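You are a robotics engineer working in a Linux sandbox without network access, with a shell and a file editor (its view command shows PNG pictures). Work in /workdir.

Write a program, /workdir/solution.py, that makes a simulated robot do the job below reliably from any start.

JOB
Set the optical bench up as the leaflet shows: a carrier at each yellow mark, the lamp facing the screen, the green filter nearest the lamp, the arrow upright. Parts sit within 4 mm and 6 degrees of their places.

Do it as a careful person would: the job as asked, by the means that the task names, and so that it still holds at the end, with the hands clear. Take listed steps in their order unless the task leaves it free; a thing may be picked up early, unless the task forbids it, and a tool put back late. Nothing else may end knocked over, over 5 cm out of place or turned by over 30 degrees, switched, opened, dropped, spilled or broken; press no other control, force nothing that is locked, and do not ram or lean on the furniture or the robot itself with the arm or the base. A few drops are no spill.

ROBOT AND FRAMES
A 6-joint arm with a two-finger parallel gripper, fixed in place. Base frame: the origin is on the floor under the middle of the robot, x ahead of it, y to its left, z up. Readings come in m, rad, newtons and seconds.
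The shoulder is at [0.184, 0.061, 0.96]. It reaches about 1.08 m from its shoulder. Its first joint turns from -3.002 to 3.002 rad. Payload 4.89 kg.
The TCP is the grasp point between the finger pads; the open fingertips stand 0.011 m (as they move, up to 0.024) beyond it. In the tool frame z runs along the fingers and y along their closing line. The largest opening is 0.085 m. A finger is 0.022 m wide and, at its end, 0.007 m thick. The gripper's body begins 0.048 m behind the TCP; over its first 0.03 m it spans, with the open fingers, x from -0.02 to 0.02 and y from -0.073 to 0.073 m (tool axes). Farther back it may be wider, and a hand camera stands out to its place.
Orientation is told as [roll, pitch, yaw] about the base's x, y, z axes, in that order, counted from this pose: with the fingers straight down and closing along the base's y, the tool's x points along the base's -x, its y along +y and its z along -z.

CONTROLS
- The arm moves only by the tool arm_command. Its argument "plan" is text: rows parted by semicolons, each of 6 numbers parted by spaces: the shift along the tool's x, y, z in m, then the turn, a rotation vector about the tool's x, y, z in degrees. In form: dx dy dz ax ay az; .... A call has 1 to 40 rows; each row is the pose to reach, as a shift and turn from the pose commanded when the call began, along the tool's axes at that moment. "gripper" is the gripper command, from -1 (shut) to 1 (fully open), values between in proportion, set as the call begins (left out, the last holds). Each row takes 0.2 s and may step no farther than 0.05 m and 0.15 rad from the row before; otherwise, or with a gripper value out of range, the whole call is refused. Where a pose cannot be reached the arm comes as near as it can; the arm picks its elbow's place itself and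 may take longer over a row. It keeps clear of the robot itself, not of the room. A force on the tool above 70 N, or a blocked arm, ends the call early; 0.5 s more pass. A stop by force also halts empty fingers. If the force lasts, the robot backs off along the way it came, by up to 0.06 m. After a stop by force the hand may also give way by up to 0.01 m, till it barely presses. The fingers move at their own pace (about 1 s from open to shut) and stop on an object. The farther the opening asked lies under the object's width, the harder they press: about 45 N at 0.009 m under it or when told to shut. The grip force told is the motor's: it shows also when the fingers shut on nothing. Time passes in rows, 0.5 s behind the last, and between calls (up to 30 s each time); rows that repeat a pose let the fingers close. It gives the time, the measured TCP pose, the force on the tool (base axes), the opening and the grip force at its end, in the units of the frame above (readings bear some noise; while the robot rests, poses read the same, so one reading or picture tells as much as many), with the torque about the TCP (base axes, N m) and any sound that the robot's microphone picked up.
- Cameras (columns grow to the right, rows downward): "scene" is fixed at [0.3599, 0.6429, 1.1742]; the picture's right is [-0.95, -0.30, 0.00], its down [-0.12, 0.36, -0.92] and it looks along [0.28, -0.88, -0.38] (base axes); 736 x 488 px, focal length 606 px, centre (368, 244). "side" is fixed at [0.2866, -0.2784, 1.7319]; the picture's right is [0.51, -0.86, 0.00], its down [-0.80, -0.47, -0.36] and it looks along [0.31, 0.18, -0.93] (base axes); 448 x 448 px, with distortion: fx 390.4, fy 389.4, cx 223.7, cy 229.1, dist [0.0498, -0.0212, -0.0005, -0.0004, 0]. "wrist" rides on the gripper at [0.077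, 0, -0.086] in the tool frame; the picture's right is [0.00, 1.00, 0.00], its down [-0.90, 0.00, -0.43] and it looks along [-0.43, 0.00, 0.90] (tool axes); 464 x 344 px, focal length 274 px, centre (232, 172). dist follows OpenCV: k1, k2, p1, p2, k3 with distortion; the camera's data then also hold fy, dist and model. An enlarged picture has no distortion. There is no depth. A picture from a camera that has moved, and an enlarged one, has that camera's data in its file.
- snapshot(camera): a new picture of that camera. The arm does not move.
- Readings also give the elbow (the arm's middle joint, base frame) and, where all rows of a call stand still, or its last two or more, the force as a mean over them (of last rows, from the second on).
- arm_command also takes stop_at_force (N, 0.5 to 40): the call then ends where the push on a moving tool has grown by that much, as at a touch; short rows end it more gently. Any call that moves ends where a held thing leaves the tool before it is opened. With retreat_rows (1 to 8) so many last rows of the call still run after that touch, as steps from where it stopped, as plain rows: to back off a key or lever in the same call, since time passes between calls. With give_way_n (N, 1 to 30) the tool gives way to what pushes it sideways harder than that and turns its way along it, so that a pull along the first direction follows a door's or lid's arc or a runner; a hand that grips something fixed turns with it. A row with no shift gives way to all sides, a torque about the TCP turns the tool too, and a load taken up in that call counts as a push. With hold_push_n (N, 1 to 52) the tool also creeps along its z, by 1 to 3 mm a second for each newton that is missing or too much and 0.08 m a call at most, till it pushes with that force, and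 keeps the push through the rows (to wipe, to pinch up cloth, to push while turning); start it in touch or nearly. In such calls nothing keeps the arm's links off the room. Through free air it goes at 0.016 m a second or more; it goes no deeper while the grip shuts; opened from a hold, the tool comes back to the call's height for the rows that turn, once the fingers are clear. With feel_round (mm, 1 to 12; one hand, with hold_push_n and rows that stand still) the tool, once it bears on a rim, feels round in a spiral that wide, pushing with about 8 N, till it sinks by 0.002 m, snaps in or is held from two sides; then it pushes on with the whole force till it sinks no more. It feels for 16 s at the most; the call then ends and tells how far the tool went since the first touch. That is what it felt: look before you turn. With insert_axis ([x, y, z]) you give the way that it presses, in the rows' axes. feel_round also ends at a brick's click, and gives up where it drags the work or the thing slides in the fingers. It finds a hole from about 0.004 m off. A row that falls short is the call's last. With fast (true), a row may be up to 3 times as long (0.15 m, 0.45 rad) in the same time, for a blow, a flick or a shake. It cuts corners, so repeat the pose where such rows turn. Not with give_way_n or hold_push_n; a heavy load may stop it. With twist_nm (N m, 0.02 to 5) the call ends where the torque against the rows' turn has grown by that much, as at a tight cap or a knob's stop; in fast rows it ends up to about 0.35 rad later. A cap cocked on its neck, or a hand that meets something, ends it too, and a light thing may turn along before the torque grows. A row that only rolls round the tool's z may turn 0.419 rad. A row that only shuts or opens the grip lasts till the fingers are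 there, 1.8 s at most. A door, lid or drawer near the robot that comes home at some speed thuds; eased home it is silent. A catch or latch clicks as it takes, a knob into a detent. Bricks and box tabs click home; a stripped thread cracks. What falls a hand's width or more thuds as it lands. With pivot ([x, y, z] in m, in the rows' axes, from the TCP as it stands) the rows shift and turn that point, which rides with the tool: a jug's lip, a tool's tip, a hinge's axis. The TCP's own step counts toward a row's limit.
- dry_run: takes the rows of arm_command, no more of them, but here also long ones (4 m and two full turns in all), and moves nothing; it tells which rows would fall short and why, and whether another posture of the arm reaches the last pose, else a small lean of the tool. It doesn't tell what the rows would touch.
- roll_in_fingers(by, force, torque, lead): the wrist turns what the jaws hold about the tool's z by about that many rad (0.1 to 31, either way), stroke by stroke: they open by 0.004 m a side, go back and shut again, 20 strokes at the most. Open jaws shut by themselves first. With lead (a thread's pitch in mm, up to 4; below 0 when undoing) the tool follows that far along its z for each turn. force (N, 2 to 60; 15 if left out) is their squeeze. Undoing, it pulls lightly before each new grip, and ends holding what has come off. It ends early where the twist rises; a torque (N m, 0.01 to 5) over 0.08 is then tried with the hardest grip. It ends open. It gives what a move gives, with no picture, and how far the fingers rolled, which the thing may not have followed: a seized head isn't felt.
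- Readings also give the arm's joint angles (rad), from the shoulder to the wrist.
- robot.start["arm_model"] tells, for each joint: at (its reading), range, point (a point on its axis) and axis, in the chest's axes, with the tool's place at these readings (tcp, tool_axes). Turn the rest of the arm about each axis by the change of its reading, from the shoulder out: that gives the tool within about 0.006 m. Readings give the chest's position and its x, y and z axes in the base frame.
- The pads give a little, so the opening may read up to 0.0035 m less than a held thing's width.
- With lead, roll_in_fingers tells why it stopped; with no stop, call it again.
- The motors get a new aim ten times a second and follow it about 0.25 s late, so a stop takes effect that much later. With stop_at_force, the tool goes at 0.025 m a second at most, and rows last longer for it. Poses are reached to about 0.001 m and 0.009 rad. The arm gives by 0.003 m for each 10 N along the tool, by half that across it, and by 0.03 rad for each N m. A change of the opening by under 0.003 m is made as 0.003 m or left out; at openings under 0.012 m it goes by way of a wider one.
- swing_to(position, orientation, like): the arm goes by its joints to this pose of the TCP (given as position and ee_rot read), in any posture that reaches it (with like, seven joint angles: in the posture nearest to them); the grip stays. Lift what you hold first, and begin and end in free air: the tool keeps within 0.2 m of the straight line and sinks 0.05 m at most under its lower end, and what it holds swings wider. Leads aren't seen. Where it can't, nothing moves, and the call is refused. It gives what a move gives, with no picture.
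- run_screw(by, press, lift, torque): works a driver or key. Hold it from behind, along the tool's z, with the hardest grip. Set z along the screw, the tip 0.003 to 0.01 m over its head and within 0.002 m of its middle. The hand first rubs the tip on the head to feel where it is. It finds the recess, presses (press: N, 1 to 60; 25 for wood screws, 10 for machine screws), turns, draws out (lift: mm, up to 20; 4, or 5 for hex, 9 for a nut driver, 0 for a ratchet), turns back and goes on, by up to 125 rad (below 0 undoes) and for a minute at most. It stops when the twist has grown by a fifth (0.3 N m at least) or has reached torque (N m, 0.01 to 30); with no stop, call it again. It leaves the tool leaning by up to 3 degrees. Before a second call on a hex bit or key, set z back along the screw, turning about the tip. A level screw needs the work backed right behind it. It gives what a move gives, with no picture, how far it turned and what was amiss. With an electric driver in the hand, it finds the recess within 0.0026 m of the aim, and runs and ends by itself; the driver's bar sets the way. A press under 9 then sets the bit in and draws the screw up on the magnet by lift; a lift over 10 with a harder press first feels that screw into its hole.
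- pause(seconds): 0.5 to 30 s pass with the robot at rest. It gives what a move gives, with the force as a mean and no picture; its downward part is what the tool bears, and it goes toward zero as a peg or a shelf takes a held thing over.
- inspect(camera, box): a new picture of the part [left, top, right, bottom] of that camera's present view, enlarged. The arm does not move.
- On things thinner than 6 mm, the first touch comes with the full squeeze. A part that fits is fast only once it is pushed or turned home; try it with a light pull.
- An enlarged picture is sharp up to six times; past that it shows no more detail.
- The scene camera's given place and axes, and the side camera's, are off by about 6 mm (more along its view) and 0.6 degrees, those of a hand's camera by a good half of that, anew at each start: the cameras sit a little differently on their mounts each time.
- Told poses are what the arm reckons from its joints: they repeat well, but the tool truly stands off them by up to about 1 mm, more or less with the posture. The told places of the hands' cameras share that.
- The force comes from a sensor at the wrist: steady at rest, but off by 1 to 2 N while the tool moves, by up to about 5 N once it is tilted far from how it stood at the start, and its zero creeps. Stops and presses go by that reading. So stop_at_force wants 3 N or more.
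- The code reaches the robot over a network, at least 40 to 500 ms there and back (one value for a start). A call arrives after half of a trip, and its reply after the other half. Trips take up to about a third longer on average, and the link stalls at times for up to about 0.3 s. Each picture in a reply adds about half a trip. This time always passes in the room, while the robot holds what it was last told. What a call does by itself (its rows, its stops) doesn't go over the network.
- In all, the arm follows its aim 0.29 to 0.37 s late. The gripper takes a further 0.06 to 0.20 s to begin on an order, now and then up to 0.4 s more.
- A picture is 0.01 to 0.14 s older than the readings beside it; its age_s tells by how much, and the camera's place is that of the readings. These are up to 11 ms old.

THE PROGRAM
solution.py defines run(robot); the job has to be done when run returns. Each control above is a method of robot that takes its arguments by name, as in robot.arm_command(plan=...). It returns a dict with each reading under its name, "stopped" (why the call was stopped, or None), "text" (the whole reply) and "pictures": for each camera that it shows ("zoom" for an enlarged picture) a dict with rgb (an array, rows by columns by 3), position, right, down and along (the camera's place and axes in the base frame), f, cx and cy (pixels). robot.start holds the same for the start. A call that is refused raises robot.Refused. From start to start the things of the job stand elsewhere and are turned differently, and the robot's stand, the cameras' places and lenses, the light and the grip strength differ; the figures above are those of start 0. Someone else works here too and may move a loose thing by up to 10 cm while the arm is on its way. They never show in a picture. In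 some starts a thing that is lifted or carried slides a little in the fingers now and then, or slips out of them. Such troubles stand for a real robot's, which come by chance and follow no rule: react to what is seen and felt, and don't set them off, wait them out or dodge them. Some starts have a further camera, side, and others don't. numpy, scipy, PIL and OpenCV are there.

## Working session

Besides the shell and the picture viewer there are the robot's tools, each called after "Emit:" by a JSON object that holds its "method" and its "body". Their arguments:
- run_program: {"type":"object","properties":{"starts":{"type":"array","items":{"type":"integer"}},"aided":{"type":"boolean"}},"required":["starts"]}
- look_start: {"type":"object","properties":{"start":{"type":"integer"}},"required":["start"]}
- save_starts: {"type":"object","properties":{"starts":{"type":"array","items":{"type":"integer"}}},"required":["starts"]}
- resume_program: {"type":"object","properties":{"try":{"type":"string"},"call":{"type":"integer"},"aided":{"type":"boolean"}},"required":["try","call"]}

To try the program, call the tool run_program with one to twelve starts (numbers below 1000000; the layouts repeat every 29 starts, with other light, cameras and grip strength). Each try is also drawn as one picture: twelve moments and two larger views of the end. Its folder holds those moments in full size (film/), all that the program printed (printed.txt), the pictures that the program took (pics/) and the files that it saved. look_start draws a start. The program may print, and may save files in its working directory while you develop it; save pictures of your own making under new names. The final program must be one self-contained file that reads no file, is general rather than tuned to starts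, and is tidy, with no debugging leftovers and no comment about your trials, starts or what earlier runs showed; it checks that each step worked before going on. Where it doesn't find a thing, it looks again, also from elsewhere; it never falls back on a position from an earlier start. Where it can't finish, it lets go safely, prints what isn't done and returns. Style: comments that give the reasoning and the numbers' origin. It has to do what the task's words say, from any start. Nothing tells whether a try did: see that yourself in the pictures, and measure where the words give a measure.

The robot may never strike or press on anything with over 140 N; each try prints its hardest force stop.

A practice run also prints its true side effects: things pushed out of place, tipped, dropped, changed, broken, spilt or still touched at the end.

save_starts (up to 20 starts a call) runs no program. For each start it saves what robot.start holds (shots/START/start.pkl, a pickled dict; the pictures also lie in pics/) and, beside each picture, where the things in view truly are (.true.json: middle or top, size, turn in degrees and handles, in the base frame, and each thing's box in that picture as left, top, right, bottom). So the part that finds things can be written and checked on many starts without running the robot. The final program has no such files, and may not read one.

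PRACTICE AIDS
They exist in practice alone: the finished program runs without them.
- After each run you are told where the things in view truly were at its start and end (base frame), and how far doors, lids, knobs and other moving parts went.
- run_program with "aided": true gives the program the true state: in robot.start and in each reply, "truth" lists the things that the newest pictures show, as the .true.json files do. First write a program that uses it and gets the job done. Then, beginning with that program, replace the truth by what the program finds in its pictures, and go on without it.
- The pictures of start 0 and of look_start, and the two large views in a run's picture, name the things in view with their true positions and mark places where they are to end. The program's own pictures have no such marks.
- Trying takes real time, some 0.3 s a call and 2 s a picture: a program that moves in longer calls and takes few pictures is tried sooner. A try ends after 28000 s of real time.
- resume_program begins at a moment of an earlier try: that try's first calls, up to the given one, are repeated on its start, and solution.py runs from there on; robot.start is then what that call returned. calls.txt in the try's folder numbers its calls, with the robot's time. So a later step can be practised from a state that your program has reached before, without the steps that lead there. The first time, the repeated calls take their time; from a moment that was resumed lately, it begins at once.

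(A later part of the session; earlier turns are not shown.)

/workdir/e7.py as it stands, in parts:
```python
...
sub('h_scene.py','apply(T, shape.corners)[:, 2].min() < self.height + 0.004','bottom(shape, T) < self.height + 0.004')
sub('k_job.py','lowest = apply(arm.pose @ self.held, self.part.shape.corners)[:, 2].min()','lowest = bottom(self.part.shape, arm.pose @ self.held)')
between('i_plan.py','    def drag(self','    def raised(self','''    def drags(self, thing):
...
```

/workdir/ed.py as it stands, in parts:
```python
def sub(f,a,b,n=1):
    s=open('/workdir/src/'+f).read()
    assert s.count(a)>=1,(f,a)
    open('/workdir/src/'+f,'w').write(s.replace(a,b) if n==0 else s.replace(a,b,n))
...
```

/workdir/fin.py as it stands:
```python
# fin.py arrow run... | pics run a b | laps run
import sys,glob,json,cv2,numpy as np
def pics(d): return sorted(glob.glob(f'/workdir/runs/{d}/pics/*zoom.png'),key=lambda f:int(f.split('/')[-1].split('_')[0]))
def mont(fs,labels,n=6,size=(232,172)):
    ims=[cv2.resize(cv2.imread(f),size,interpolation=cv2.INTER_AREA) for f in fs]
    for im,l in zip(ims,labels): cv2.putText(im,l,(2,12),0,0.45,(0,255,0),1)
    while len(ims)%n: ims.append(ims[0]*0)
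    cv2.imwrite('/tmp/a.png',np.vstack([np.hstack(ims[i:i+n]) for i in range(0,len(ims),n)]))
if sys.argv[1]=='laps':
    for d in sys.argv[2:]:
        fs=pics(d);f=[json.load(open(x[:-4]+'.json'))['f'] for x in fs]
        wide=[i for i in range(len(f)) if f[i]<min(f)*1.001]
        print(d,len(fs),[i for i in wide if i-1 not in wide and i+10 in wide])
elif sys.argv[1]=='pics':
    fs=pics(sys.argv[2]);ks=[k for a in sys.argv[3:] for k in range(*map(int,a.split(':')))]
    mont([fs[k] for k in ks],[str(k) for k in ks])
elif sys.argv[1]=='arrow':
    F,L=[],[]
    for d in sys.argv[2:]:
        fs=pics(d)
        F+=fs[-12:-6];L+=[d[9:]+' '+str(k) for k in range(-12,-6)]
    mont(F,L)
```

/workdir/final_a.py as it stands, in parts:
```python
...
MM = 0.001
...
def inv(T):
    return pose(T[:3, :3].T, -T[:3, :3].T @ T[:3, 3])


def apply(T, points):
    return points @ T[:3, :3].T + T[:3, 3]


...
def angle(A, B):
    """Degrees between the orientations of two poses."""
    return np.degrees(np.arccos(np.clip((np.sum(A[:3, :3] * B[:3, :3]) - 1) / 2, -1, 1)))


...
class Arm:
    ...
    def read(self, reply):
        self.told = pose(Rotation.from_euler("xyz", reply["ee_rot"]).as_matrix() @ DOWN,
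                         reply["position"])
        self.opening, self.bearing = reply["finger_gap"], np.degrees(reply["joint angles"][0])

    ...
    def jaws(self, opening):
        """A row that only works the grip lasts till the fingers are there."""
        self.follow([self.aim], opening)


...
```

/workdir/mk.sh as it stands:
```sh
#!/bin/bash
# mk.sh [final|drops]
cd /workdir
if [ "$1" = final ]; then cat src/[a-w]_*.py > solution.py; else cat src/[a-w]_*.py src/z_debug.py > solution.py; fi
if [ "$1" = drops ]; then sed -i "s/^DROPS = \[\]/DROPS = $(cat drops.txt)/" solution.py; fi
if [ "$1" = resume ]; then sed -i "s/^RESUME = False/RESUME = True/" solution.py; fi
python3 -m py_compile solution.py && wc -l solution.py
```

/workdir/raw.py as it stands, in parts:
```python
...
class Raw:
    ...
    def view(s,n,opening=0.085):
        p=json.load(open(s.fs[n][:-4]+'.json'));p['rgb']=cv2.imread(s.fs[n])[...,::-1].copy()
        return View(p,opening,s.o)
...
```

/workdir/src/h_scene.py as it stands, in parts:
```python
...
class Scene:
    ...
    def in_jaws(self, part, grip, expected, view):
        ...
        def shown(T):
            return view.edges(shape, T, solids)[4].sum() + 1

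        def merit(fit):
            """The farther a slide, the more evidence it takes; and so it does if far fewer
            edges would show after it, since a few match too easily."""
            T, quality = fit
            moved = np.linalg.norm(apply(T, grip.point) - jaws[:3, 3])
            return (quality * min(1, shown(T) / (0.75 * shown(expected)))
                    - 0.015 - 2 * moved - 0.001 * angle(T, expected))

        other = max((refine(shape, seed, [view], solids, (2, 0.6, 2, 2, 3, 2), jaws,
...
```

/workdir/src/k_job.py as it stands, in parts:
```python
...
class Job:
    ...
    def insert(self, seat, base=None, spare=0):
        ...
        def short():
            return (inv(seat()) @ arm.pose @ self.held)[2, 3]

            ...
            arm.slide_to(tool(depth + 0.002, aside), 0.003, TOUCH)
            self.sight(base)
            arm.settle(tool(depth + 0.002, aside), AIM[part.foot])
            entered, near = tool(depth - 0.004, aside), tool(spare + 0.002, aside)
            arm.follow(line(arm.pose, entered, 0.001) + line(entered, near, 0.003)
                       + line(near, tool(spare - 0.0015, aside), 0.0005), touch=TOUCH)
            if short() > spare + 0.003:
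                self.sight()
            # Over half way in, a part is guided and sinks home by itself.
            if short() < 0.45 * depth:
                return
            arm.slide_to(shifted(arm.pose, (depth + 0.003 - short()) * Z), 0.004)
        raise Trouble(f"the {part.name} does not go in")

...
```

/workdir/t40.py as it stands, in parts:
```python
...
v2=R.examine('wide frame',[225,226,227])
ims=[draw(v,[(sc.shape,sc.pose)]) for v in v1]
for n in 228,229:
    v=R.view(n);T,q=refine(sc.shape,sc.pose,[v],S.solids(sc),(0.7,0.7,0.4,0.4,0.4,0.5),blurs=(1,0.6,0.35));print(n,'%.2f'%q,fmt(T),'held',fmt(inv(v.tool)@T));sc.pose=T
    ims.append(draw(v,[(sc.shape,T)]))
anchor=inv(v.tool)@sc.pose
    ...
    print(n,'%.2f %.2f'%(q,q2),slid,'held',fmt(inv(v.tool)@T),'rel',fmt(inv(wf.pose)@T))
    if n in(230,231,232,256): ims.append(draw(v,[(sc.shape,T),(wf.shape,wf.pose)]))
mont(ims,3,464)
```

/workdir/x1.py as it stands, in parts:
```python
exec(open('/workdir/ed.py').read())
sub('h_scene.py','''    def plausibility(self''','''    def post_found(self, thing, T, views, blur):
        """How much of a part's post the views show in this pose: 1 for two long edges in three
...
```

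```bash
cd /workdir && cat > /tmp/e.py <<'EOF'
exec(open('/workdir/ed.py').read())
sub('h_scene.py','''            edges would show after it, since a few match too easily."""
            T, quality = fit
            moved = np.linalg.norm(apply(T, grip.point) - jaws[:3, 3])
            return (quality * min(1, shown(T) / (0.75 * shown(expected)))
                    - 0.015 - 2 * moved - 0.001 * angle(T, expected))
''','''            edges would show after it, since a few match too easily. The jaws centre a part:
            a fit well over 1 mm aside has taken a printed line for an edge."""
            T, quality = fit
            point = apply(T, grip.point)
            moved, aside = np.linalg.norm(point - jaws[:3, 3]), abs(apply(inv(view.tool), point)[1])
            return (quality * min(1, shown(T) / (0.75 * shown(expected)))
                    - 0.015 - 2 * moved - 0.001 * angle(T, expected) - 200 * max(0, aside - MM))
''')
sub('k_job.py','''            # Over half way in, a part is guided and sinks home by itself.
            if short() < 0.45 * depth:
''','''            # Over half way in, a part is guided and sinks home by itself. Where it came from
            # may be shallower, such as the rack's slots of 14 mm.
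            if short() < (0.45 * depth if base else 0.005):
''')
EOF
python3 /tmp/e.py; OMP_NUM_THREADS=1 python3 t40.py | tail -28 | cut -c1-70; (OMP_NUM_THREADS=1 python3 t36.py all 019_start595 019_start602 019_start606 022_start641 022_start644 > /tmp/r1.txt 2>&1 &  OMP_NUM_THREADS=1 python3 t36.py all 019_start605 019_start608 022_start645 022_start647 022_start662 > /tmp/r2.txt 2>&1; wait); cat /tmp/r1.txt /tmp/r2.txt
```

```text
229 0.73 [ 745.49 -189.44  743.77] [-1.42 -1.4  96.27] held [ 0.36 -0.
230 0.69 0.00 False held [-0.43 -0.37 56.13] [127.3  126.75   0.61] re
231 0.67 0.83 False held [-0.12 -0.27 56.16] [127.4  126.84   0.24] re
232 0.70 0.85 False held [-0.31 -0.3  56.12] [127.32 126.74   0.48] re
233 0.71 0.00 False held [-0.35 -0.3  56.17] [127.35 126.69   0.52] re
234 0.70 0.85 False held [-0.31 -0.29 56.12] [127.31 126.71   0.48] re
235 0.71 0.00 False held [-0.32 -0.31 56.15] [127.32 126.76   0.53] re
236 0.70 0.86 False held [-0.3  -0.29 56.12] [127.29 126.73   0.49] re
237 0.70 0.00 False held [-0.32 -0.29 56.14] [127.33 126.71   0.49] re
238 0.70 0.85 False held [-0.28 -0.29 56.12] [127.3  126.77   0.46] re
239 0.72 0.00 False held [-0.32 -0.3  56.14] [127.32 126.75   0.51] re
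240 0.70 0.85 False held [-0.29 -0.3  56.12] [127.29 126.78   0.47] re
241 0.70 0.00 False held [-0.32 -0.29 56.14] [127.32 126.71   0.49] re
242 0.71 0.85 False held [-0.31 -0.29 56.11] [127.3  126.74   0.49] re
243 0.70 0.00 False held [-0.32 -0.27 56.14] [127.28 126.72   0.5 ] re
244 0.70 0.85 False held [-0.28 -0.29 56.11] [127.3  126.75   0.45] re
245 0.72 0.00 False held [-0.31 -0.29 56.12] [127.3  126.75   0.49] re
246 0.70 0.86 False held [-0.28 -0.28 56.13] [127.29 126.73   0.45] re
247 0.71 0.00 False held [-0.29 -0.29 56.11] [127.29 126.8    0.49] re
248 0.70 0.85 False held [-0.3  -0.29 56.13] [127.29 126.74   0.46] re
249 0.72 0.00 False held [-0.3  -0.28 56.12] [127.29 126.75   0.48] re
250 0.70 0.85 False held [-0.28 -0.28 56.12] [127.29 126.75   0.45] re
251 0.70 0.00 False held [-0.29 -0.26 56.11] [127.31 126.74   0.43] re
252 0.71 0.85 False held [-0.26 -0.27 56.11] [127.33 126.73   0.42] re
253 0.71 0.00 False held [-0.28 -0.28 56.1 ] [127.28 126.8    0.46] re
254 0.66 0.00 True held [ 0.31 -0.   60.96] [127.4  126.5   -0.33] rel
255 0.72 0.00 False held [ 0.27 -0.   61.01] [127.42 126.52  -0.26] re
256 0.76 0.00 False held [ 0.18  0.11 61.16] [127.2  126.39  -0.15] re
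019_start595 42 views
019_start602 88 lamp old q 0.87 None | new q 0.89 False from expected 0.4 0.2 diff 9.7
019_start602 167 filter old q 0.84 None | new q 0.86 True from expected 1.8 2.1 diff 2.2
019_start602 168 filter old q 0.85 SLID 0.2 1.7 | new q 0.83 True from expected 2.2 2.2 diff 2.4
019_start602 169 filter old q 0.82 None | new q 0.79 False from expected 0.2 0.5 diff 1.9
019_start602 183 arrow old q 0.80 None | new q 0.80 True from expected 0.7 1.7 diff 2.0
019_start602 44 views
019_start606 30 carrier 1 old q 0.85 SLID 1.6 0.8 | new q 0.85 False from expected 0.6 0.7 diff 1.9
019_start606 53 carrier 3 old q 0.84 None | new q 0.85 True from expected 2.2 1.1 diff 1.9
019_start606 97 lamp old q 0.84 None | new q 0.88 True from expected 1.4 16.0 diff 17.7
019_start606 48 views
022_start641 240 filter old q 0.67 SLID 16.1 14.0 | new q 0.76 False from expected 0.3 0.1 diff 23.5
022_start641 241 filter old q 0.71 None | new q 0.79 True from expected 0.7 1.1 diff 23.2
022_start641 242 filter old q 0.72 None | new q 0.80 True from expected 0.7 0.8 diff 23.4
022_start641 243 filter old q 0.73 None | new q 0.77 False from expected 0.3 0.0 diff 23.4
022_start641 244 filter old q 0.70 None | new q 0.77 True from expected 0.6 1.2 diff 23.3
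022_start641 245 filter old q 0.73 None | new q 0.77 False from expected 0.3 0.0 diff 23.2
022_start641 246 filter old q 0.73 None | new q 0.78 True from expected 0.6 1.1 diff 23.2
022_start641 247 filter old q 0.75 None | new q 0.79 True from expected 0.6 1.1 diff 23.6
022_start641 248 filter old q 0.72 None | new q 0.75 False from expected 0.3 0.1 diff 23.6
022_start641 249 filter old q 0.73 None | new q 0.82 True from expected 0.7 0.8 diff 23.5
022_start641 250 filter old q 0.72 None | new q 0.79 True from expected 0.7 0.8 diff 23.3
022_start641 251 filter old q 0.75 None | new q 0.79 True from expected 0.8 0.9 diff 23.6
022_start641 252 filter old q 0.72 None | new q 0.78 True from expected 0.6 1.1 diff 23.2
022_start641 253 filter old q 0.73 None | new q 0.78 True from expected 0.6 1.0 diff 23.2
022_start641 254 filter old q 0.72 None | new q 0.80 True from expected 0.7 0.8 diff 23.3
022_start641 255 filter old q 0.74 None | new q 0.79 True from expected 0.6 0.6 diff 23.5
022_start641 256 filter old q 0.75 SLID 0.9 0.5 | new q 0.79 True from expected 0.7 1.1 diff 23.1
022_start641 257 filter old q 0.75 None | new q 0.80 True from expected 0.7 1.2 diff 23.6
022_start641 258 filter old q 0.71 None | new q 0.79 True from expected 0.7 0.8 diff 23.3
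022_start641 259 filter old q 0.75 None | new q 0.77 False from expected 0.2 0.0 diff 23.4
022_start641 260 filter old q 0.72 None | new q 0.78 True from expected 0.7 1.1 diff 23.1
022_start641 261 filter old q 0.76 SLID 0.4 0.8 | new q 0.78 False from expected 0.3 0.1 diff 23.0
022_start641 262 filter old q 0.71 None | new q 0.78 True from expected 0.8 1.5 diff 23.5
022_start641 263 filter old q 0.77 None | new q 0.82 True from expected 0.7 1.2 diff 22.8
022_start641 264 filter old q 0.79 None | new q 0.82 True from expected 12.3 3.2 diff 10.5
022_start641 302 filter old q 0.82 SLID 0.6 2.7 | new q 0.83 True from expected 0.6 0.9 diff 3.2
022_start641 314 arrow old q 0.80 SLID 1.9 2.3 | new q 0.82 True from expected 0.4 1.6 diff 2.2
022_start641 315 arrow old q 0.78 None | new q 0.81 True from expected 0.4 1.7 diff 1.5
022_start641 316 arrow old q 0.78 None | new q 0.80 True from expected 0.5 1.6 diff 2.0
022_start641 85 views
022_start644 208 filter old q 0.86 SLID 0.9 0.9 | new q 0.86 True from expected 1.2 0.9 diff 1.5
022_start644 223 arrow old q 0.82 None | new q 0.79 False from expected 0.4 0.2 diff 1.8
022_start644 224 arrow old q 0.83 None | new q 0.81 True from expected 1.9 2.5 diff 1.6
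022_start644 44 views
019_start605 88 lamp old q 0.62 SLID 1.0 0.6 | new q 0.64 True from expected 4.3 4.6 diff 5.1
019_start605 115 lamp old q 0.81 SLID 3.6 2.8 | new q 0.81 True from expected 3.7 5.3 diff 2.9
019_start605 116 lamp old q 0.81 None | new q 0.80 True from expected 3.7 0.6 diff 3.8
019_start605 205 lamp old q 0.76 None | new q 0.78 True from expected 3.5 2.4 diff 3.2
019_start605 51 views
019_start608 177 filter old q 0.88 SLID 1.6 1.5 | new q 0.85 False from expected 0.5 0.6 diff 2.0
019_start608 178 filter old q 0.85 SLID 0.5 1.4 | new q 0.81 False from expected 0.4 0.7 diff 2.1
019_start608 179 filter old q 0.84 None | new q 0.81 False from expected 0.4 0.7 diff 2.2
019_start608 46 views
022_start645 87 lamp old q 0.33 SLID 16.2 5.9 | new q 0.70 True from expected 0.7 1.2 diff 18.8
022_start645 49 views
022_start647 53 views
022_start662 96 carrier 5 old q 0.83 None | new q 0.83 True from expected 1.8 0.9 diff 1.5
022_start662 112 lamp old q 0.70 None | new q 0.72 True from expected 3.2 4.6 diff 5.0
022_start662 44 views
```

```bash
cd /workdir && sed -i 's/if n in(230,231,232,256)/if n in(230,231,253,254,255,256)/; s/^ims=\[draw(v,\[(sc.shape,sc.pose)\]) for v in v1\]/ims=[]/; s/^    ims.append(draw(v,\[(sc.shape,T)\]))$//' t40.py && OMP_NUM_THREADS=1 python3 t40.py >/dev/null
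```

```text
(no output)
```

View /tmp/a.png

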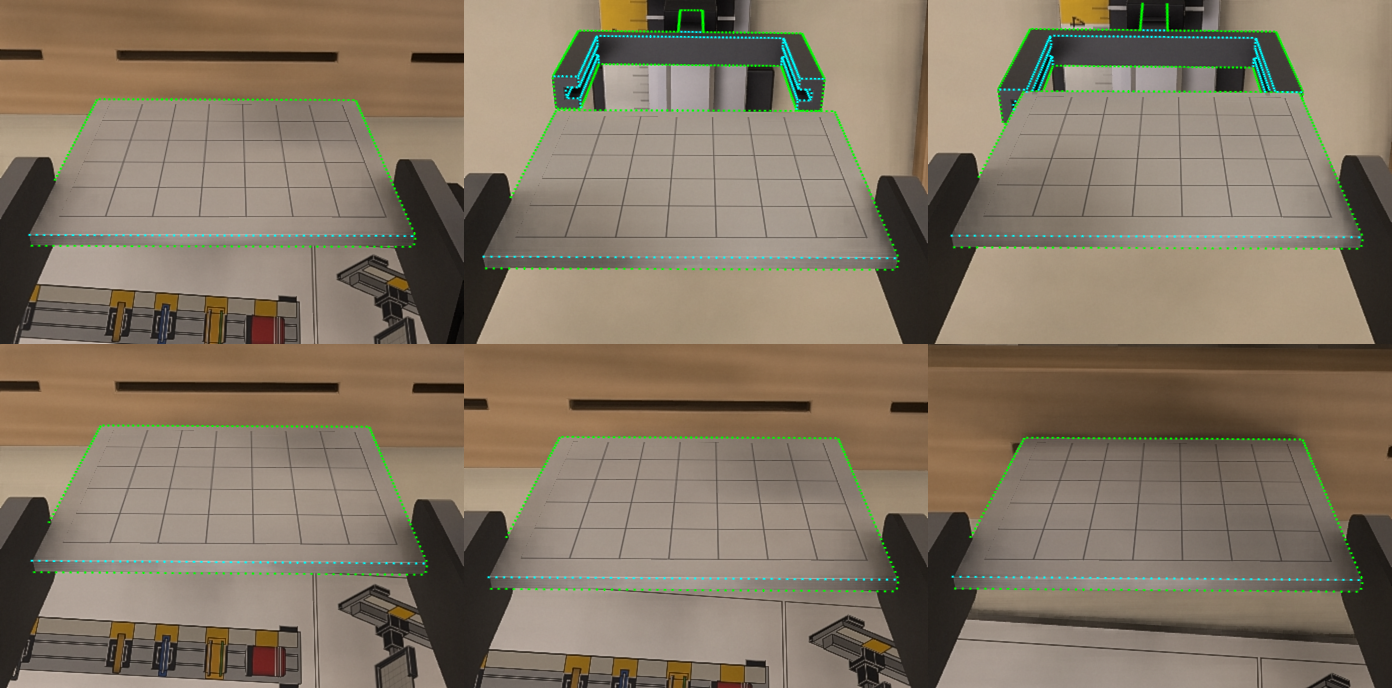

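```bash
cd /workdir && ./mk.sh final; awk 'length>100' solution.py; cp solution.py final_b.py; md5sum solution.py
```

```text
2367 solution.py
ab5c7649e9c8fc69d6e9ab4221209b0a  solution.py
```

Emit:
{"method": "run_program", "body": {"starts": [2904,2906,2907,2909,2912]}}

```text
start 2904: the program ran to its end; ended at 1453 s after 630 calls; force stops 0; side effects: none; picture: runs/027_start2904/film.png
truly, at the start (base frame, m): bench rail middle [0.704, -0.188, 0.757], turned -91.0 degrees; rail carrier middle [0.578, -0.264, 0.762], turned -163.0 degrees; rail carrier middle [0.606, -0.383, 0.762], turned -75.0 degrees; rail carrier middle [0.506, -0.284, 0.762], turned 130.0 degrees; rail carrier middle [0.573, -0.533, 0.762], turned 36.0 degrees; rail carrier middle [0.575, -0.636, 0.762], turned -94.0 degrees; single frame middle [0.803, 0.033, 0.784], turned -90.0 degrees; bench lamp middle [0.871, -0.106, 0.756], turned 36.0 degrees; mounted lens middle [0.805, -0.149, 0.791], turned -90.0 degrees; wide frame middle [0.572, 0.036, 0.784], turned -85.0 degrees; double frame middle [0.581, -0.111, 0.775], turned -15.0 degrees; arrow target middle [0.814, -0.242, 0.771], turned -86.0 degrees; picture screen middle [0.822, -0.337, 0.773], turned -86.0 degrees; aperture plate middle [0.829, -0.432, 0.771], turned -86.0 degrees; colour filter middle [0.837, -0.511, 0.771], turned -86.0 degrees; post holder middle [0.576, -0.02, 0.752], turned -85.0 degrees
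truly, at the end (base frame, m): bench rail middle [0.704, -0.188, 0.757], turned -91.0 degrees; rail carrier middle [0.712, 0.012, 0.784], turned 89.0 degrees; rail carrier middle [0.709, -0.148, 0.784], turned -91.0 degrees; rail carrier middle [0.711, -0.068, 0.784], turned 89.0 degrees; rail carrier middle [0.707, -0.219, 0.784], turned 89.0 degrees; rail carrier middle [0.704, -0.368, 0.784], turned -91.0 degrees; single frame middle [0.709, -0.148, 0.823], turned 179.0 degrees; bench lamp middle [0.712, 0.01, 0.828], turned -1.0 degrees; mounted lens middle [0.707, -0.219, 0.83], turned -1.0 degrees; wide frame middle [0.704, -0.368, 0.823], turned 179.0 degrees; double frame middle [0.711, -0.067, 0.823], turned -1.0 degrees; arrow target middle [0.711, -0.076, 0.852], turned 179.0 degrees; picture screen middle [0.704, -0.368, 0.854], turned 179.0 degrees; aperture plate middle [0.709, -0.147, 0.852], turned 179.0 degrees; colour filter middle [0.712, -0.058, 0.852], turned 179.0 degrees
carrier 2: the carrier 2 is no longer where it was

start 2906: the program ran to its end; ended at 1560 s after 603 calls; force stops 0; side effects: none; picture: runs/027_start2906/film.png
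truly, at the start (base frame, m): bench rail middle [0.741, -0.052, 0.757], turned -90.0 degrees; rail carrier middle [0.562, 0.039, 0.762], turned -76.0 degrees; rail carrier middle [0.59, -0.052, 0.762], turned -148.0 degrees; rail carrier middle [0.65, -0.147, 0.762], turned 82.0 degrees; rail carrier middle [0.608, -0.263, 0.762], turned -7.0 degrees; rail carrier middle [0.626, -0.392, 0.762], turned 99.0 degrees; single frame middle [0.874, 0.291, 0.784], turned -94.0 degrees; bench lamp middle [0.864, 0.199, 0.789], turned -94.0 degrees; mounted lens middle [0.86, 0.11, 0.791], turned -94.0 degrees; wide frame middle [0.629, 0.261, 0.784], turned -89.0 degrees; double frame middle [0.689, 0.291, 0.754], turned 6.0 degrees; arrow target middle [0.843, -0.106, 0.771], turned -90.0 degrees; picture screen middle [0.843, -0.201, 0.773], turned -90.0 degrees; aperture plate middle [0.842, -0.296, 0.771], turned -90.0 degrees; colour filter middle [0.844, -0.376, 0.771], turned -90.0 degrees; post holder middle [0.63, 0.205, 0.752], turned -89.0 degrees
truly, at the end (base frame, m): bench rail middle [0.741, -0.052, 0.757], turned -90.0 degrees; rail carrier middle [0.746, 0.148, 0.784], turned 90.0 degrees; rail carrier middle [0.746, 0.068, 0.784], turned 90.0 degrees; rail carrier middle [0.745, -0.012, 0.784], turned 90.0 degrees; rail carrier middle [0.745, -0.082, 0.784], turned -90.0 degrees; rail carrier middle [0.744, -0.231, 0.784], turned 90.0 degrees; single frame middle [0.746, -0.011, 0.823], turned -180.0 degrees; bench lamp middle [0.747, 0.146, 0.828], turned 0.0 degrees; mounted lens middle [0.745, -0.083, 0.83], turned 180.0 degrees; wide frame middle [0.744, -0.231, 0.823], turned 180.0 degrees; double frame middle [0.746, 0.068, 0.823], turned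 179.0 degrees; arrow target middle [0.746, 0.06, 0.852], turned 179.0 degrees; picture screen middle [0.744, -0.231, 0.854], turned 180.0 degrees; aperture plate middle [0.746, -0.011, 0.852], turned -180.0 degrees; colour filter middle [0.746, 0.078, 0.852], turned 179.0 degrees

start 2907: the program ran to its end; ended at 1355 s after 602 calls; force stops 0; side effects: none; picture: runs/027_start2907/film.png
truly, at the start (base frame, m): bench rail middle [0.636, -0.132, 0.757], turned -93.0 degrees; rail carrier middle [0.494, -0.233, 0.762], turned 5.0 degrees; rail carrier middle [0.51, -0.316, 0.762], turned 68.0 degrees; rail carrier middle [0.465, -0.44, 0.762], turned -151.0 degrees; rail carrier middle [0.668, -0.47, 0.762], turned -152.0 degrees; rail carrier middle [0.478, -0.508, 0.762], turned 177.0 degrees; single frame middle [0.769, 0.073, 0.784], turned -97.0 degrees; bench lamp middle [0.814, -0.047, 0.756], turned 67.0 degrees; mounted lens middle [0.748, -0.108, 0.791], turned -97.0 degrees; wide frame middle [0.512, 0.108, 0.784], turned -97.0 degrees; double frame middle [0.496, -0.128, 0.754], turned 33.0 degrees; arrow target middle [0.767, -0.221, 0.771], turned -78.0 degrees; picture screen middle [0.788, -0.314, 0.773], turned -78.0 degrees; aperture plate middle [0.808, -0.407, 0.771], turned -78.0 degrees; colour filter middle [0.827, -0.484, 0.771], turned -78.0 degrees; post holder middle [0.506, 0.053, 0.752], turned -97.0 degrees
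truly, at the end (base frame, m): bench rail middle [0.636, -0.132, 0.757], turned -93.0 degrees; rail carrier middle [0.649, 0.068, 0.784], turned -93.0 degrees; rail carrier middle [0.646, -0.013, 0.784], turned 87.0 degrees; rail carrier middle [0.641, -0.092, 0.784], turned 87.0 degrees; rail carrier middle [0.639, -0.161, 0.784], turned 87.0 degrees; rail carrier middle [0.632, -0.312, 0.784], turned 87.0 degrees; single frame middle [0.641, -0.092, 0.823], turned 178.0 degrees; bench lamp middle [0.649, 0.066, 0.828], turned -3.0 degrees; mounted lens middle [0.638, -0.161, 0.83], turned -3.0 degrees; wide frame middle [0.632, -0.312, 0.823], turned 177.0 degrees; double frame middle [0.646, -0.013, 0.823], turned 178.0 degrees; arrow target middle [0.646, -0.022, 0.852], turned 178.0 degrees; picture screen middle [0.632, -0.312, 0.854], turned 177.0 degrees; aperture plate middle [0.642, -0.091, 0.852], turned 178.0 degrees; colour filter middle [0.646, -0.004, 0.852], turned 178.0 degrees

start 2909: the program ran to its end; ended at 1257 s after 607 calls; force stops 0; side effects: none; picture: runs/027_start2909/film.png
truly, at the start (base frame, m): bench rail middle [0.646, -0.057, 0.757], turned -87.0 degrees; rail carrier middle [0.536, -0.089, 0.762], turned -85.0 degrees; rail carrier middle [0.522, -0.162, 0.762], turned -148.0 degrees; rail carrier middle [0.543, -0.289, 0.762], turned -115.0 degrees; rail carrier middle [0.473, -0.367, 0.762], turned 8.0 degrees; rail carrier middle [0.657, -0.357, 0.762], turned -153.0 degrees; single frame middle [0.782, 0.184, 0.784], turned -97.0 degrees; bench lamp middle [0.815, -0.029, 0.765], turned 136.0 degrees; mounted lens middle [0.761, 0.003, 0.791], turned -97.0 degrees; wide frame middle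 [0.501, 0.124, 0.784], turned -82.0 degrees; double frame middle [0.665, 0.295, 0.754], turned 55.0 degrees; arrow target middle [0.757, -0.123, 0.771], turned -89.0 degrees; picture screen middle [0.759, -0.218, 0.773], turned -89.0 degrees; aperture plate middle [0.761, -0.313, 0.771], turned -89.0 degrees; colour filter middle [0.764, -0.393, 0.771], turned -89.0 degrees; post holder middle [0.508, 0.068, 0.752], turned -82.0 degrees
truly, at the end (base frame, m): bench rail middle [0.646, -0.057, 0.757], turned -87.0 degrees; rail carrier middle [0.642, 0.143, 0.784], turned -87.0 degrees; rail carrier middle [0.645, 0.063, 0.784], turned 92.0 degrees; rail carrier middle [0.649, -0.017, 0.784], turned -88.0 degrees; rail carrier middle [0.658, -0.237, 0.784], turned -87.0 degrees; rail carrier middle [0.652, -0.087, 0.784], turned 93.0 degrees; single frame middle [0.649, -0.017, 0.823], turned -178.0 degrees; bench lamp middle [0.642, 0.141, 0.828], turned 3.0 degrees; mounted lens middle [0.652, -0.087, 0.83], turned -178.0 degrees; wide frame middle [0.658, -0.237, 0.823], turned -177.0 degrees; double frame middle [0.646, 0.063, 0.823], turned -178.0 degrees; arrow target middle [0.647, 0.055, 0.852], turned -178.0 degrees; picture screen middle [0.659, -0.237, 0.854], turned -177.0 degrees; aperture plate middle [0.648, -0.017, 0.852], turned -178.0 degrees; colour filter middle [0.646, 0.073, 0.852], turned -178.0 degrees

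start 2912: the program ran to its end; ended at 1429 s after 689 calls; force stops 0; side effects: none; picture: runs/027_start2912/film.png
truly, at the start (base frame, m): bench rail middle [0.757, -0.138, 0.757], turned -90.0 degrees; rail carrier middle [0.637, -0.116, 0.762], turned -92.0 degrees; rail carrier middle [0.625, -0.185, 0.762], turned -156.0 degrees; rail carrier middle [0.633, -0.267, 0.762], turned 37.0 degrees; rail carrier middle [0.615, -0.339, 0.762], turned -145.0 degrees; rail carrier middle [0.812, -0.53, 0.762], turned -124.0 degrees; single frame middle [0.855, 0.152, 0.784], turned -90.0 degrees; bench lamp middle [0.96, 0.149, 0.756], turned -1.0 degrees; mounted lens middle [0.855, -0.03, 0.791], turned -90.0 degrees; wide frame middle [0.655, 0.108, 0.784], turned -104.0 degrees; double frame middle [0.756, 0.251, 0.754], turned -71.0 degrees; arrow target middle [0.88, -0.156, 0.771], turned -91.0 degrees; picture screen middle [0.878, -0.251, 0.773], turned -91.0 degrees; aperture plate middle [0.877, -0.346, 0.771], turned -91.0 degrees; colour filter middle [0.878, -0.426, 0.771], turned -91.0 degrees; post holder middle [0.641, 0.054, 0.752], turned -104.0 degrees
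truly, at the end (base frame, m): bench rail middle [0.757, -0.138, 0.757], turned -90.0 degrees; rail carrier middle [0.762, 0.062, 0.784], turned -90.0 degrees; rail carrier middle [0.762, -0.016, 0.784], turned 90.0 degrees; rail carrier middle [0.761, -0.098, 0.784], turned -90.0 degrees; rail carrier middle [0.761, -0.168, 0.784], turned 90.0 degrees; rail carrier middle [0.759, -0.318, 0.784], turned -91.0 degrees; single frame middle [0.761, -0.098, 0.823], turned 180.0 degrees; bench lamp middle [0.762, 0.059, 0.828], turned 0.0 degrees; mounted lens middle [0.761, -0.168, 0.83], turned 180.0 degrees; wide frame middle [0.759, -0.318, 0.823], turned 180.0 degrees; double frame middle [0.762, -0.016, 0.823], turned -180.0 degrees; arrow target middle [0.762, -0.025, 0.852], turned -180.0 degrees; picture screen middle [0.76, -0.318, 0.854], turned 180.0 degrees; aperture plate middle [0.761, -0.098, 0.852], turned 180.0 degrees; colour filter middle [0.762, -0.007, 0.852], turned -180.0 degrees
double frame: the double frame is no longer where it was
```

```bash
cd /workdir; R=$(ls runs | grep ^027); python3 fin.py laps $R; sed -i 's/fs\[-12:-6\]/fs[-13:-4]/; s/range(-12,-6)/range(-13,-4)/; s/    mont(F,L)/    mont(F,L,9,(156,116))/' fin.py; python3 fin.py arrow $R
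```

```text
027_start2904 270 [0, 41]
027_start2906 256 [0]
027_start2907 256 [0]
027_start2909 256 [0]
027_start2912 298 [0, 115]
```

View /tmp/a.png

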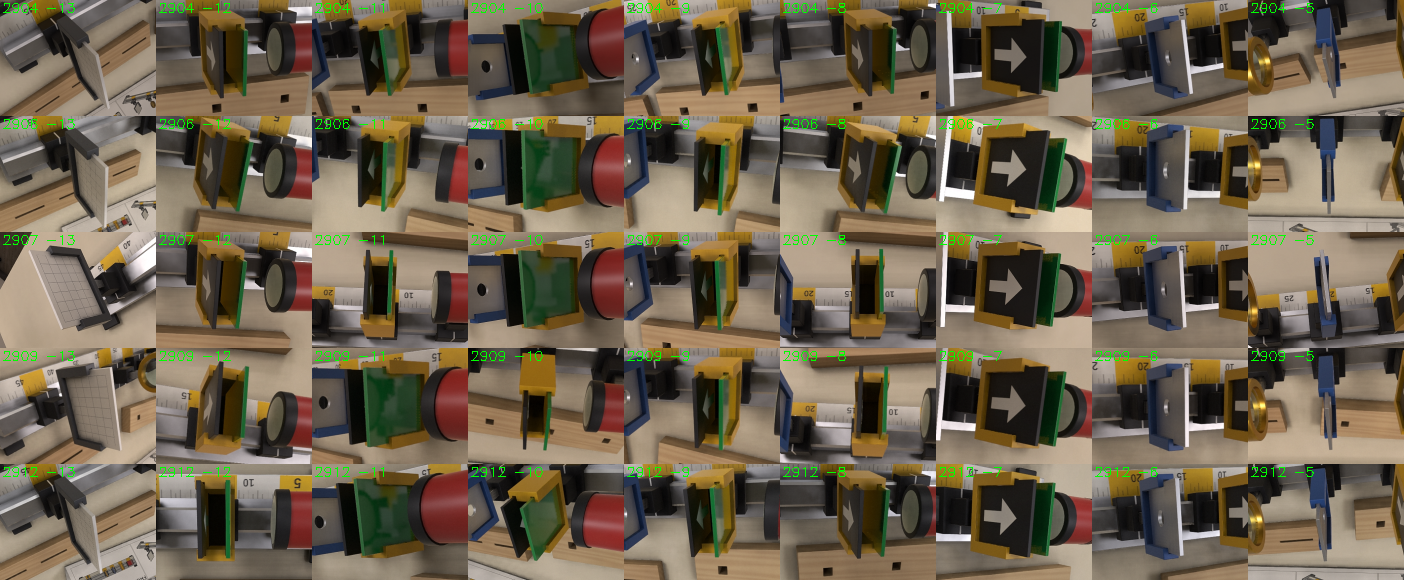

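Emit:
{"method": "run_program", "body": {"starts": [2913,2914,2915,2916,2917]}}

```text
start 2913: the program ran to its end; ended at 1365 s after 625 calls; force stops 0; side effects: none; picture: runs/028_start2913/film.png
truly, at the start (base frame, m): bench rail middle [0.702, -0.094, 0.757], turned -91.0 degrees; rail carrier middle [0.598, -0.129, 0.762], turned 130.0 degrees; rail carrier middle [0.603, -0.194, 0.762], turned -90.0 degrees; rail carrier middle [0.539, -0.289, 0.762], turned -98.0 degrees; rail carrier middle [0.603, -0.418, 0.762], turned -123.0 degrees; rail carrier middle [0.76, -0.443, 0.762], turned -4.0 degrees; single frame middle [0.805, 0.202, 0.784], turned -90.0 degrees; bench lamp middle [0.879, -0.042, 0.756], turned 14.0 degrees; mounted lens middle [0.805, 0.02, 0.791], turned -90.0 degrees; wide frame middle [0.585, 0.166, 0.784], turned -98.0 degrees; double frame middle [0.532, -0.043, 0.754], turned -76.0 degrees; arrow target middle [0.822, -0.131, 0.771], turned -88.0 degrees; picture screen middle [0.825, -0.226, 0.773], turned -88.0 degrees; aperture plate middle [0.829, -0.321, 0.771], turned -88.0 degrees; colour filter middle [0.834, -0.401, 0.771], turned -88.0 degrees
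truly, at the end (base frame, m): bench rail middle [0.702, -0.094, 0.757], turned -91.0 degrees; rail carrier middle [0.711, 0.105, 0.784], turned 89.0 degrees; rail carrier middle [0.709, 0.025, 0.784], turned -91.0 degrees; rail carrier middle [0.707, -0.054, 0.784], turned -92.0 degrees; rail carrier middle [0.706, -0.125, 0.784], turned -91.0 degrees; rail carrier middle [0.702, -0.274, 0.784], turned -92.0 degrees; single frame middle [0.707, -0.054, 0.823], turned 178.0 degrees; bench lamp middle [0.71, 0.103, 0.828], turned -1.0 degrees; mounted lens middle [0.706, -0.124, 0.83], turned 179.0 degrees; wide frame middle [0.702, -0.274, 0.823], turned 179.0 degrees; double frame middle [0.709, 0.025, 0.823], turned 178.0 degrees; arrow target middle [0.71, 0.016, 0.852], turned 178.0 degrees; picture screen middle [0.702, -0.274, 0.854], turned 179.0 degrees; aperture plate middle [0.707, -0.054, 0.852], turned 178.0 degrees; colour filter middle [0.709, 0.035, 0.852], turned 178.0 degrees

start 2914: the program ran to its end; ended at 1425 s after 675 calls; force stops 0; side effects: none; picture: runs/028_start2914/film.png
truly, at the start (base frame, m): bench rail middle [0.696, -0.06, 0.757], turned -90.0 degrees; rail carrier middle [0.594, -0.099, 0.762], turned -75.0 degrees; rail carrier middle [0.561, -0.229, 0.762], turned 75.0 degrees; rail carrier middle [0.588, -0.314, 0.762], turned 115.0 degrees; rail carrier middle [0.683, -0.407, 0.762], turned 30.0 degrees; rail carrier middle [0.618, -0.534, 0.762], turned 14.0 degrees; single frame middle [0.803, 0.185, 0.784], turned -91.0 degrees; bench lamp middle [0.891, -0.027, 0.756], turned -177.0 degrees; mounted lens middle [0.8, 0.003, 0.791], turned -91.0 degrees; wide frame middle [0.564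, 0.231, 0.784], turned -76.0 degrees; double frame middle [0.566, -0.006, 0.754], turned -60.0 degrees; arrow target middle [0.802, -0.145, 0.771], turned -92.0 degrees; picture screen middle [0.798, -0.24, 0.773], turned -92.0 degrees; aperture plate middle [0.795, -0.335, 0.771], turned -92.0 degrees; colour filter middle [0.795, -0.415, 0.771], turned -92.0 degrees
truly, at the end (base frame, m): bench rail middle [0.696, -0.06, 0.757], turned -90.0 degrees; rail carrier middle [0.7, 0.139, 0.784], turned -90.0 degrees; rail carrier middle [0.7, 0.06, 0.784], turned -90.0 degrees; rail carrier middle [0.7, -0.02, 0.784], turned 90.0 degrees; rail carrier middle [0.699, -0.091, 0.784], turned -90.0 degrees; rail carrier middle [0.699, -0.24, 0.784], turned -90.0 degrees; single frame middle [0.701, -0.02, 0.823], turned 180.0 degrees; bench lamp middle [0.701, 0.138, 0.828], turned 0.0 degrees; mounted lens middle [0.699, -0.091, 0.83], turned 180.0 degrees; wide frame middle [0.699, -0.24, 0.823], turned 180.0 degrees; double frame middle [0.7, 0.06, 0.823], turned 180.0 degrees; arrow target middle [0.701, 0.051, 0.852], turned 180.0 degrees; picture screen middle [0.699, -0.24, 0.854], turned 180.0 degrees; aperture plate middle [0.701, -0.02, 0.852], turned 180.0 degrees; colour filter middle [0.701, 0.069, 0.852], turned 180.0 degrees
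carrier 1: the arm was stopped on its way
carrier 2: the carrier 2 is no longer where it was

start 2915: the program ran to its end; ended at 1239 s after 586 calls; force stops 0; side effects: none; picture: runs/028_start2915/film.png
truly, at the start (base frame, m): bench rail middle [0.651, -0.162, 0.757], turned -89.0 degrees; rail carrier middle [0.53, -0.207, 0.762], turned 25.0 degrees; rail carrier middle [0.539, -0.278, 0.762], turned -119.0 degrees; rail carrier middle [0.473, -0.397, 0.762], turned -37.0 degrees; rail carrier middle [0.52, -0.466, 0.762], turned 49.0 degrees; rail carrier middle [0.667, -0.499, 0.762], turned -107.0 degrees; single frame middle [0.755, 0.102, 0.784], turned -90.0 degrees; bench lamp middle [0.823, -0.019, 0.758], turned 19.0 degrees; mounted lens middle [0.755, -0.08, 0.791], turned -90.0 degrees; wide frame middle [0.478, 0.136, 0.784], turned -84.0 degrees; double frame middle [0.483, -0.105, 0.754], turned 110.0 degrees; arrow target middle [0.833, -0.183, 0.771], turned -101.0 degrees; picture screen middle [0.814, -0.276, 0.773], turned -101.0 degrees; aperture plate middle [0.796, -0.37, 0.771], turned -101.0 degrees; colour filter middle [0.782, -0.448, 0.771], turned -101.0 degrees; post holder middle [0.484, 0.08, 0.752], turned -84.0 degrees
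truly, at the end (base frame, m): bench rail middle [0.651, -0.162, 0.757], turned -89.0 degrees; rail carrier middle [0.651, 0.038, 0.784], turned -89.0 degrees; rail carrier middle [0.653, -0.042, 0.784], turned -89.0 degrees; rail carrier middle [0.654, -0.122, 0.784], turned -89.0 degrees; rail carrier middle [0.655, -0.192, 0.784], turned 91.0 degrees; rail carrier middle [0.657, -0.341, 0.784], turned -89.0 degrees; single frame middle [0.655, -0.122, 0.823], turned -179.0 degrees; bench lamp middle [0.651, 0.036, 0.828], turned 1.0 degrees; mounted lens middle [0.656, -0.192, 0.83], turned -179.0 degrees; wide frame middle [0.657, -0.341, 0.823], turned -180.0 degrees; double frame middle [0.653, -0.043, 0.823], turned -179.0 degrees; arrow target middle [0.654, -0.051, 0.852], turned -179.0 degrees; picture screen middle [0.657, -0.341, 0.854], turned -180.0 degrees; aperture plate middle [0.655, -0.121, 0.852], turned -179.0 degrees; colour filter middle [0.654, -0.033, 0.852], turned -179.0 degrees

start 2916: the program ran to its end; ended at 1453 s after 647 calls; force stops 0; side effects: none; picture: runs/028_start2916/film.png
truly, at the start (base frame, m): bench rail middle [0.692, -0.194, 0.757], turned -91.0 degrees; rail carrier middle [0.537, -0.19, 0.762], turned -114.0 degrees; rail carrier middle [0.517, -0.275, 0.762], turned 143.0 degrees; rail carrier middle [0.6, -0.408, 0.762], turned -90.0 degrees; rail carrier middle [0.522, -0.443, 0.762], turned 68.0 degrees; rail carrier middle [0.593, -0.504, 0.762], turned 35.0 degrees; single frame middle [0.798, 0.094, 0.784], turned -86.0 degrees; bench lamp middle [0.863, -0.023, 0.765], turned -153.0 degrees; mounted lens middle [0.811, -0.088, 0.791], turned -86.0 degrees; wide frame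 middle [0.545, 0.115, 0.784], turned -76.0 degrees; double frame middle [0.534, -0.099, 0.754], turned -27.0 degrees; arrow target middle [0.842, -0.261, 0.771], turned -99.0 degrees; picture screen middle [0.827, -0.355, 0.773], turned -99.0 degrees; aperture plate middle [0.813, -0.449, 0.771], turned -99.0 degrees; colour filter middle [0.803, -0.528, 0.771], turned -99.0 degrees; post holder middle [0.559, 0.061, 0.752], turned -76.0 degrees
truly, at the end (base frame, m): bench rail middle [0.692, -0.194, 0.757], turned -91.0 degrees; rail carrier middle [0.701, 0.005, 0.784], turned -91.0 degrees; rail carrier middle [0.699, -0.075, 0.784], turned 88.0 degrees; rail carrier middle [0.698, -0.154, 0.784], turned -91.0 degrees; rail carrier middle [0.695, -0.225, 0.784], turned 88.0 degrees; rail carrier middle [0.691, -0.374, 0.784], turned -91.0 degrees; single frame middle [0.698, -0.154, 0.823], turned 179.0 degrees; bench lamp middle [0.701, 0.003, 0.828], turned -1.0 degrees; mounted lens middle [0.696, -0.226, 0.83], turned -2.0 degrees; wide frame middle [0.691, -0.375, 0.823], turned 179.0 degrees; double frame middle [0.699, -0.075, 0.823], turned 179.0 degrees; arrow target middle [0.699, -0.084, 0.852], turned 179.0 degrees; picture screen middle [0.692, -0.374, 0.854], turned 179.0 degrees; aperture plate middle [0.698, -0.154, 0.852], turned 179.0 degrees; colour filter middle [0.699, -0.066, 0.852], turned 179.0 degrees

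start 2917: the program ran to its end; ended at 1436 s after 651 calls; force stops 0; side effects: none; picture: runs/028_start2917/film.png
truly, at the start (base frame, m): bench rail middle [0.644, -0.177, 0.757], turned -92.0 degrees; rail carrier middle [0.548, -0.199, 0.762], turned 17.0 degrees; rail carrier middle [0.487, -0.268, 0.762], turned -176.0 degrees; rail carrier middle [0.499, -0.35, 0.762], turned -132.0 degrees; rail carrier middle [0.513, -0.457, 0.762], turned 115.0 degrees; rail carrier middle [0.599, -0.488, 0.762], turned 9.0 degrees; single frame middle [0.761, 0.12, 0.784], turned -93.0 degrees; bench lamp middle [0.817, 0.026, 0.765], turned -179.0 degrees; mounted lens middle [0.753, -0.062, 0.791], turned -93.0 degrees; wide frame middle [0.528, 0.051, 0.784], turned -84.0 degrees; double frame middle [0.444, 0.108, 0.754], turned -40.0 degrees; arrow target middle [0.775, -0.261, 0.771], turned -93.0 degrees; picture screen middle [0.769, -0.356, 0.773], turned -93.0 degrees; aperture plate middle [0.763, -0.451, 0.771], turned -93.0 degrees; colour filter middle [0.76, -0.531, 0.771], turned -93.0 degrees; post holder middle [0.534, -0.005, 0.752], turned -84.0 degrees
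truly, at the end (base frame, m): bench rail middle [0.644, -0.177, 0.757], turned -92.0 degrees; rail carrier middle [0.654, 0.023, 0.784], turned -92.0 degrees; rail carrier middle [0.652, -0.057, 0.784], turned 88.0 degrees; rail carrier middle [0.65, -0.137, 0.784], turned -92.0 degrees; rail carrier middle [0.647, -0.208, 0.784], turned 88.0 degrees; rail carrier middle [0.643, -0.357, 0.784], turned -92.0 degrees; single frame middle [0.65, -0.136, 0.823], turned 178.0 degrees; bench lamp middle [0.654, 0.021, 0.828], turned -2.0 degrees; mounted lens middle [0.648, -0.208, 0.83], turned -2.0 degrees; wide frame middle [0.643, -0.357, 0.823], turned 178.0 degrees; double frame middle [0.652, -0.057, 0.823], turned 179.0 degrees; arrow target middle [0.652, -0.066, 0.852], turned 179.0 degrees; picture screen middle [0.644, -0.357, 0.854], turned 178.0 degrees; aperture plate middle [0.649, -0.136, 0.852], turned 178.0 degrees; colour filter middle [0.653, -0.048, 0.852], turned 179.0 degrees
```

```bash
cd /workdir && md5sum solution.py final_b.py && ls runs | tail -12 && python3 fin.py arrow $(ls runs | grep ^028)
```

```text
ab5c7649e9c8fc69d6e9ab4221209b0a  solution.py
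ab5c7649e9c8fc69d6e9ab4221209b0a  final_b.py
026_start2905
026_start2908
027_start2904
027_start2906
027_start2907
027_start2909
027_start2912
028_start2913
028_start2914
028_start2915
028_start2916
028_start2917
```

```bash
cd /workdir && cat fin.py; for r in $(ls runs | grep ^028); do echo == $r; cat runs/$r/printed.txt | tail -20; done
```

```text
# fin.py arrow run... | pics run a b | laps run
import sys,glob,json,cv2,numpy as np
def pics(d): return sorted(glob.glob(f'/workdir/runs/{d}/pics/*zoom.png'),key=lambda f:int(f.split('/')[-1].split('_')[0]))
def mont(fs,labels,n=6,size=(232,172)):
    ims=[cv2.resize(cv2.imread(f),size,interpolation=cv2.INTER_AREA) for f in fs]
    for im,l in zip(ims,labels): cv2.putText(im,l,(2,12),0,0.45,(0,255,0),1)
    while len(ims)%n: ims.append(ims[0]*0)
    cv2.imwrite('/tmp/a.png',np.vstack([np.hstack(ims[i:i+n]) for i in range(0,len(ims),n)]))
if sys.argv[1]=='laps':
    for d in sys.argv[2:]:
        fs=pics(d);f=[json.load(open(x[:-4]+'.json'))['f'] for x in fs]
        wide=[i for i in range(len(f)) if f[i]<min(f)*1.001]
        print(d,len(fs),[i for i in wide if i-1 not in wide and i+10 in wide])
elif sys.argv[1]=='pics':
    fs=pics(sys.argv[2]);ks=[k for a in sys.argv[3:] for k in range(*map(int,a.split(':')))]
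    mont([fs[k] for k in ks],[str(k) for k in ks])
elif sys.argv[1]=='arrow':
    F,L=[],[]
    for d in sys.argv[2:]:
        fs=pics(d)
        F+=fs[-13:-4];L+=[d[9:]+' '+str(k) for k in range(-13,-4)]
    mont(F,L,9,(156,116))
== 028_start2913
== 028_start2914
carrier 1: the arm was stopped on its way
carrier 2: the carrier 2 is no longer where it was
== 028_start2915
== 028_start2916
== 028_start2917
```

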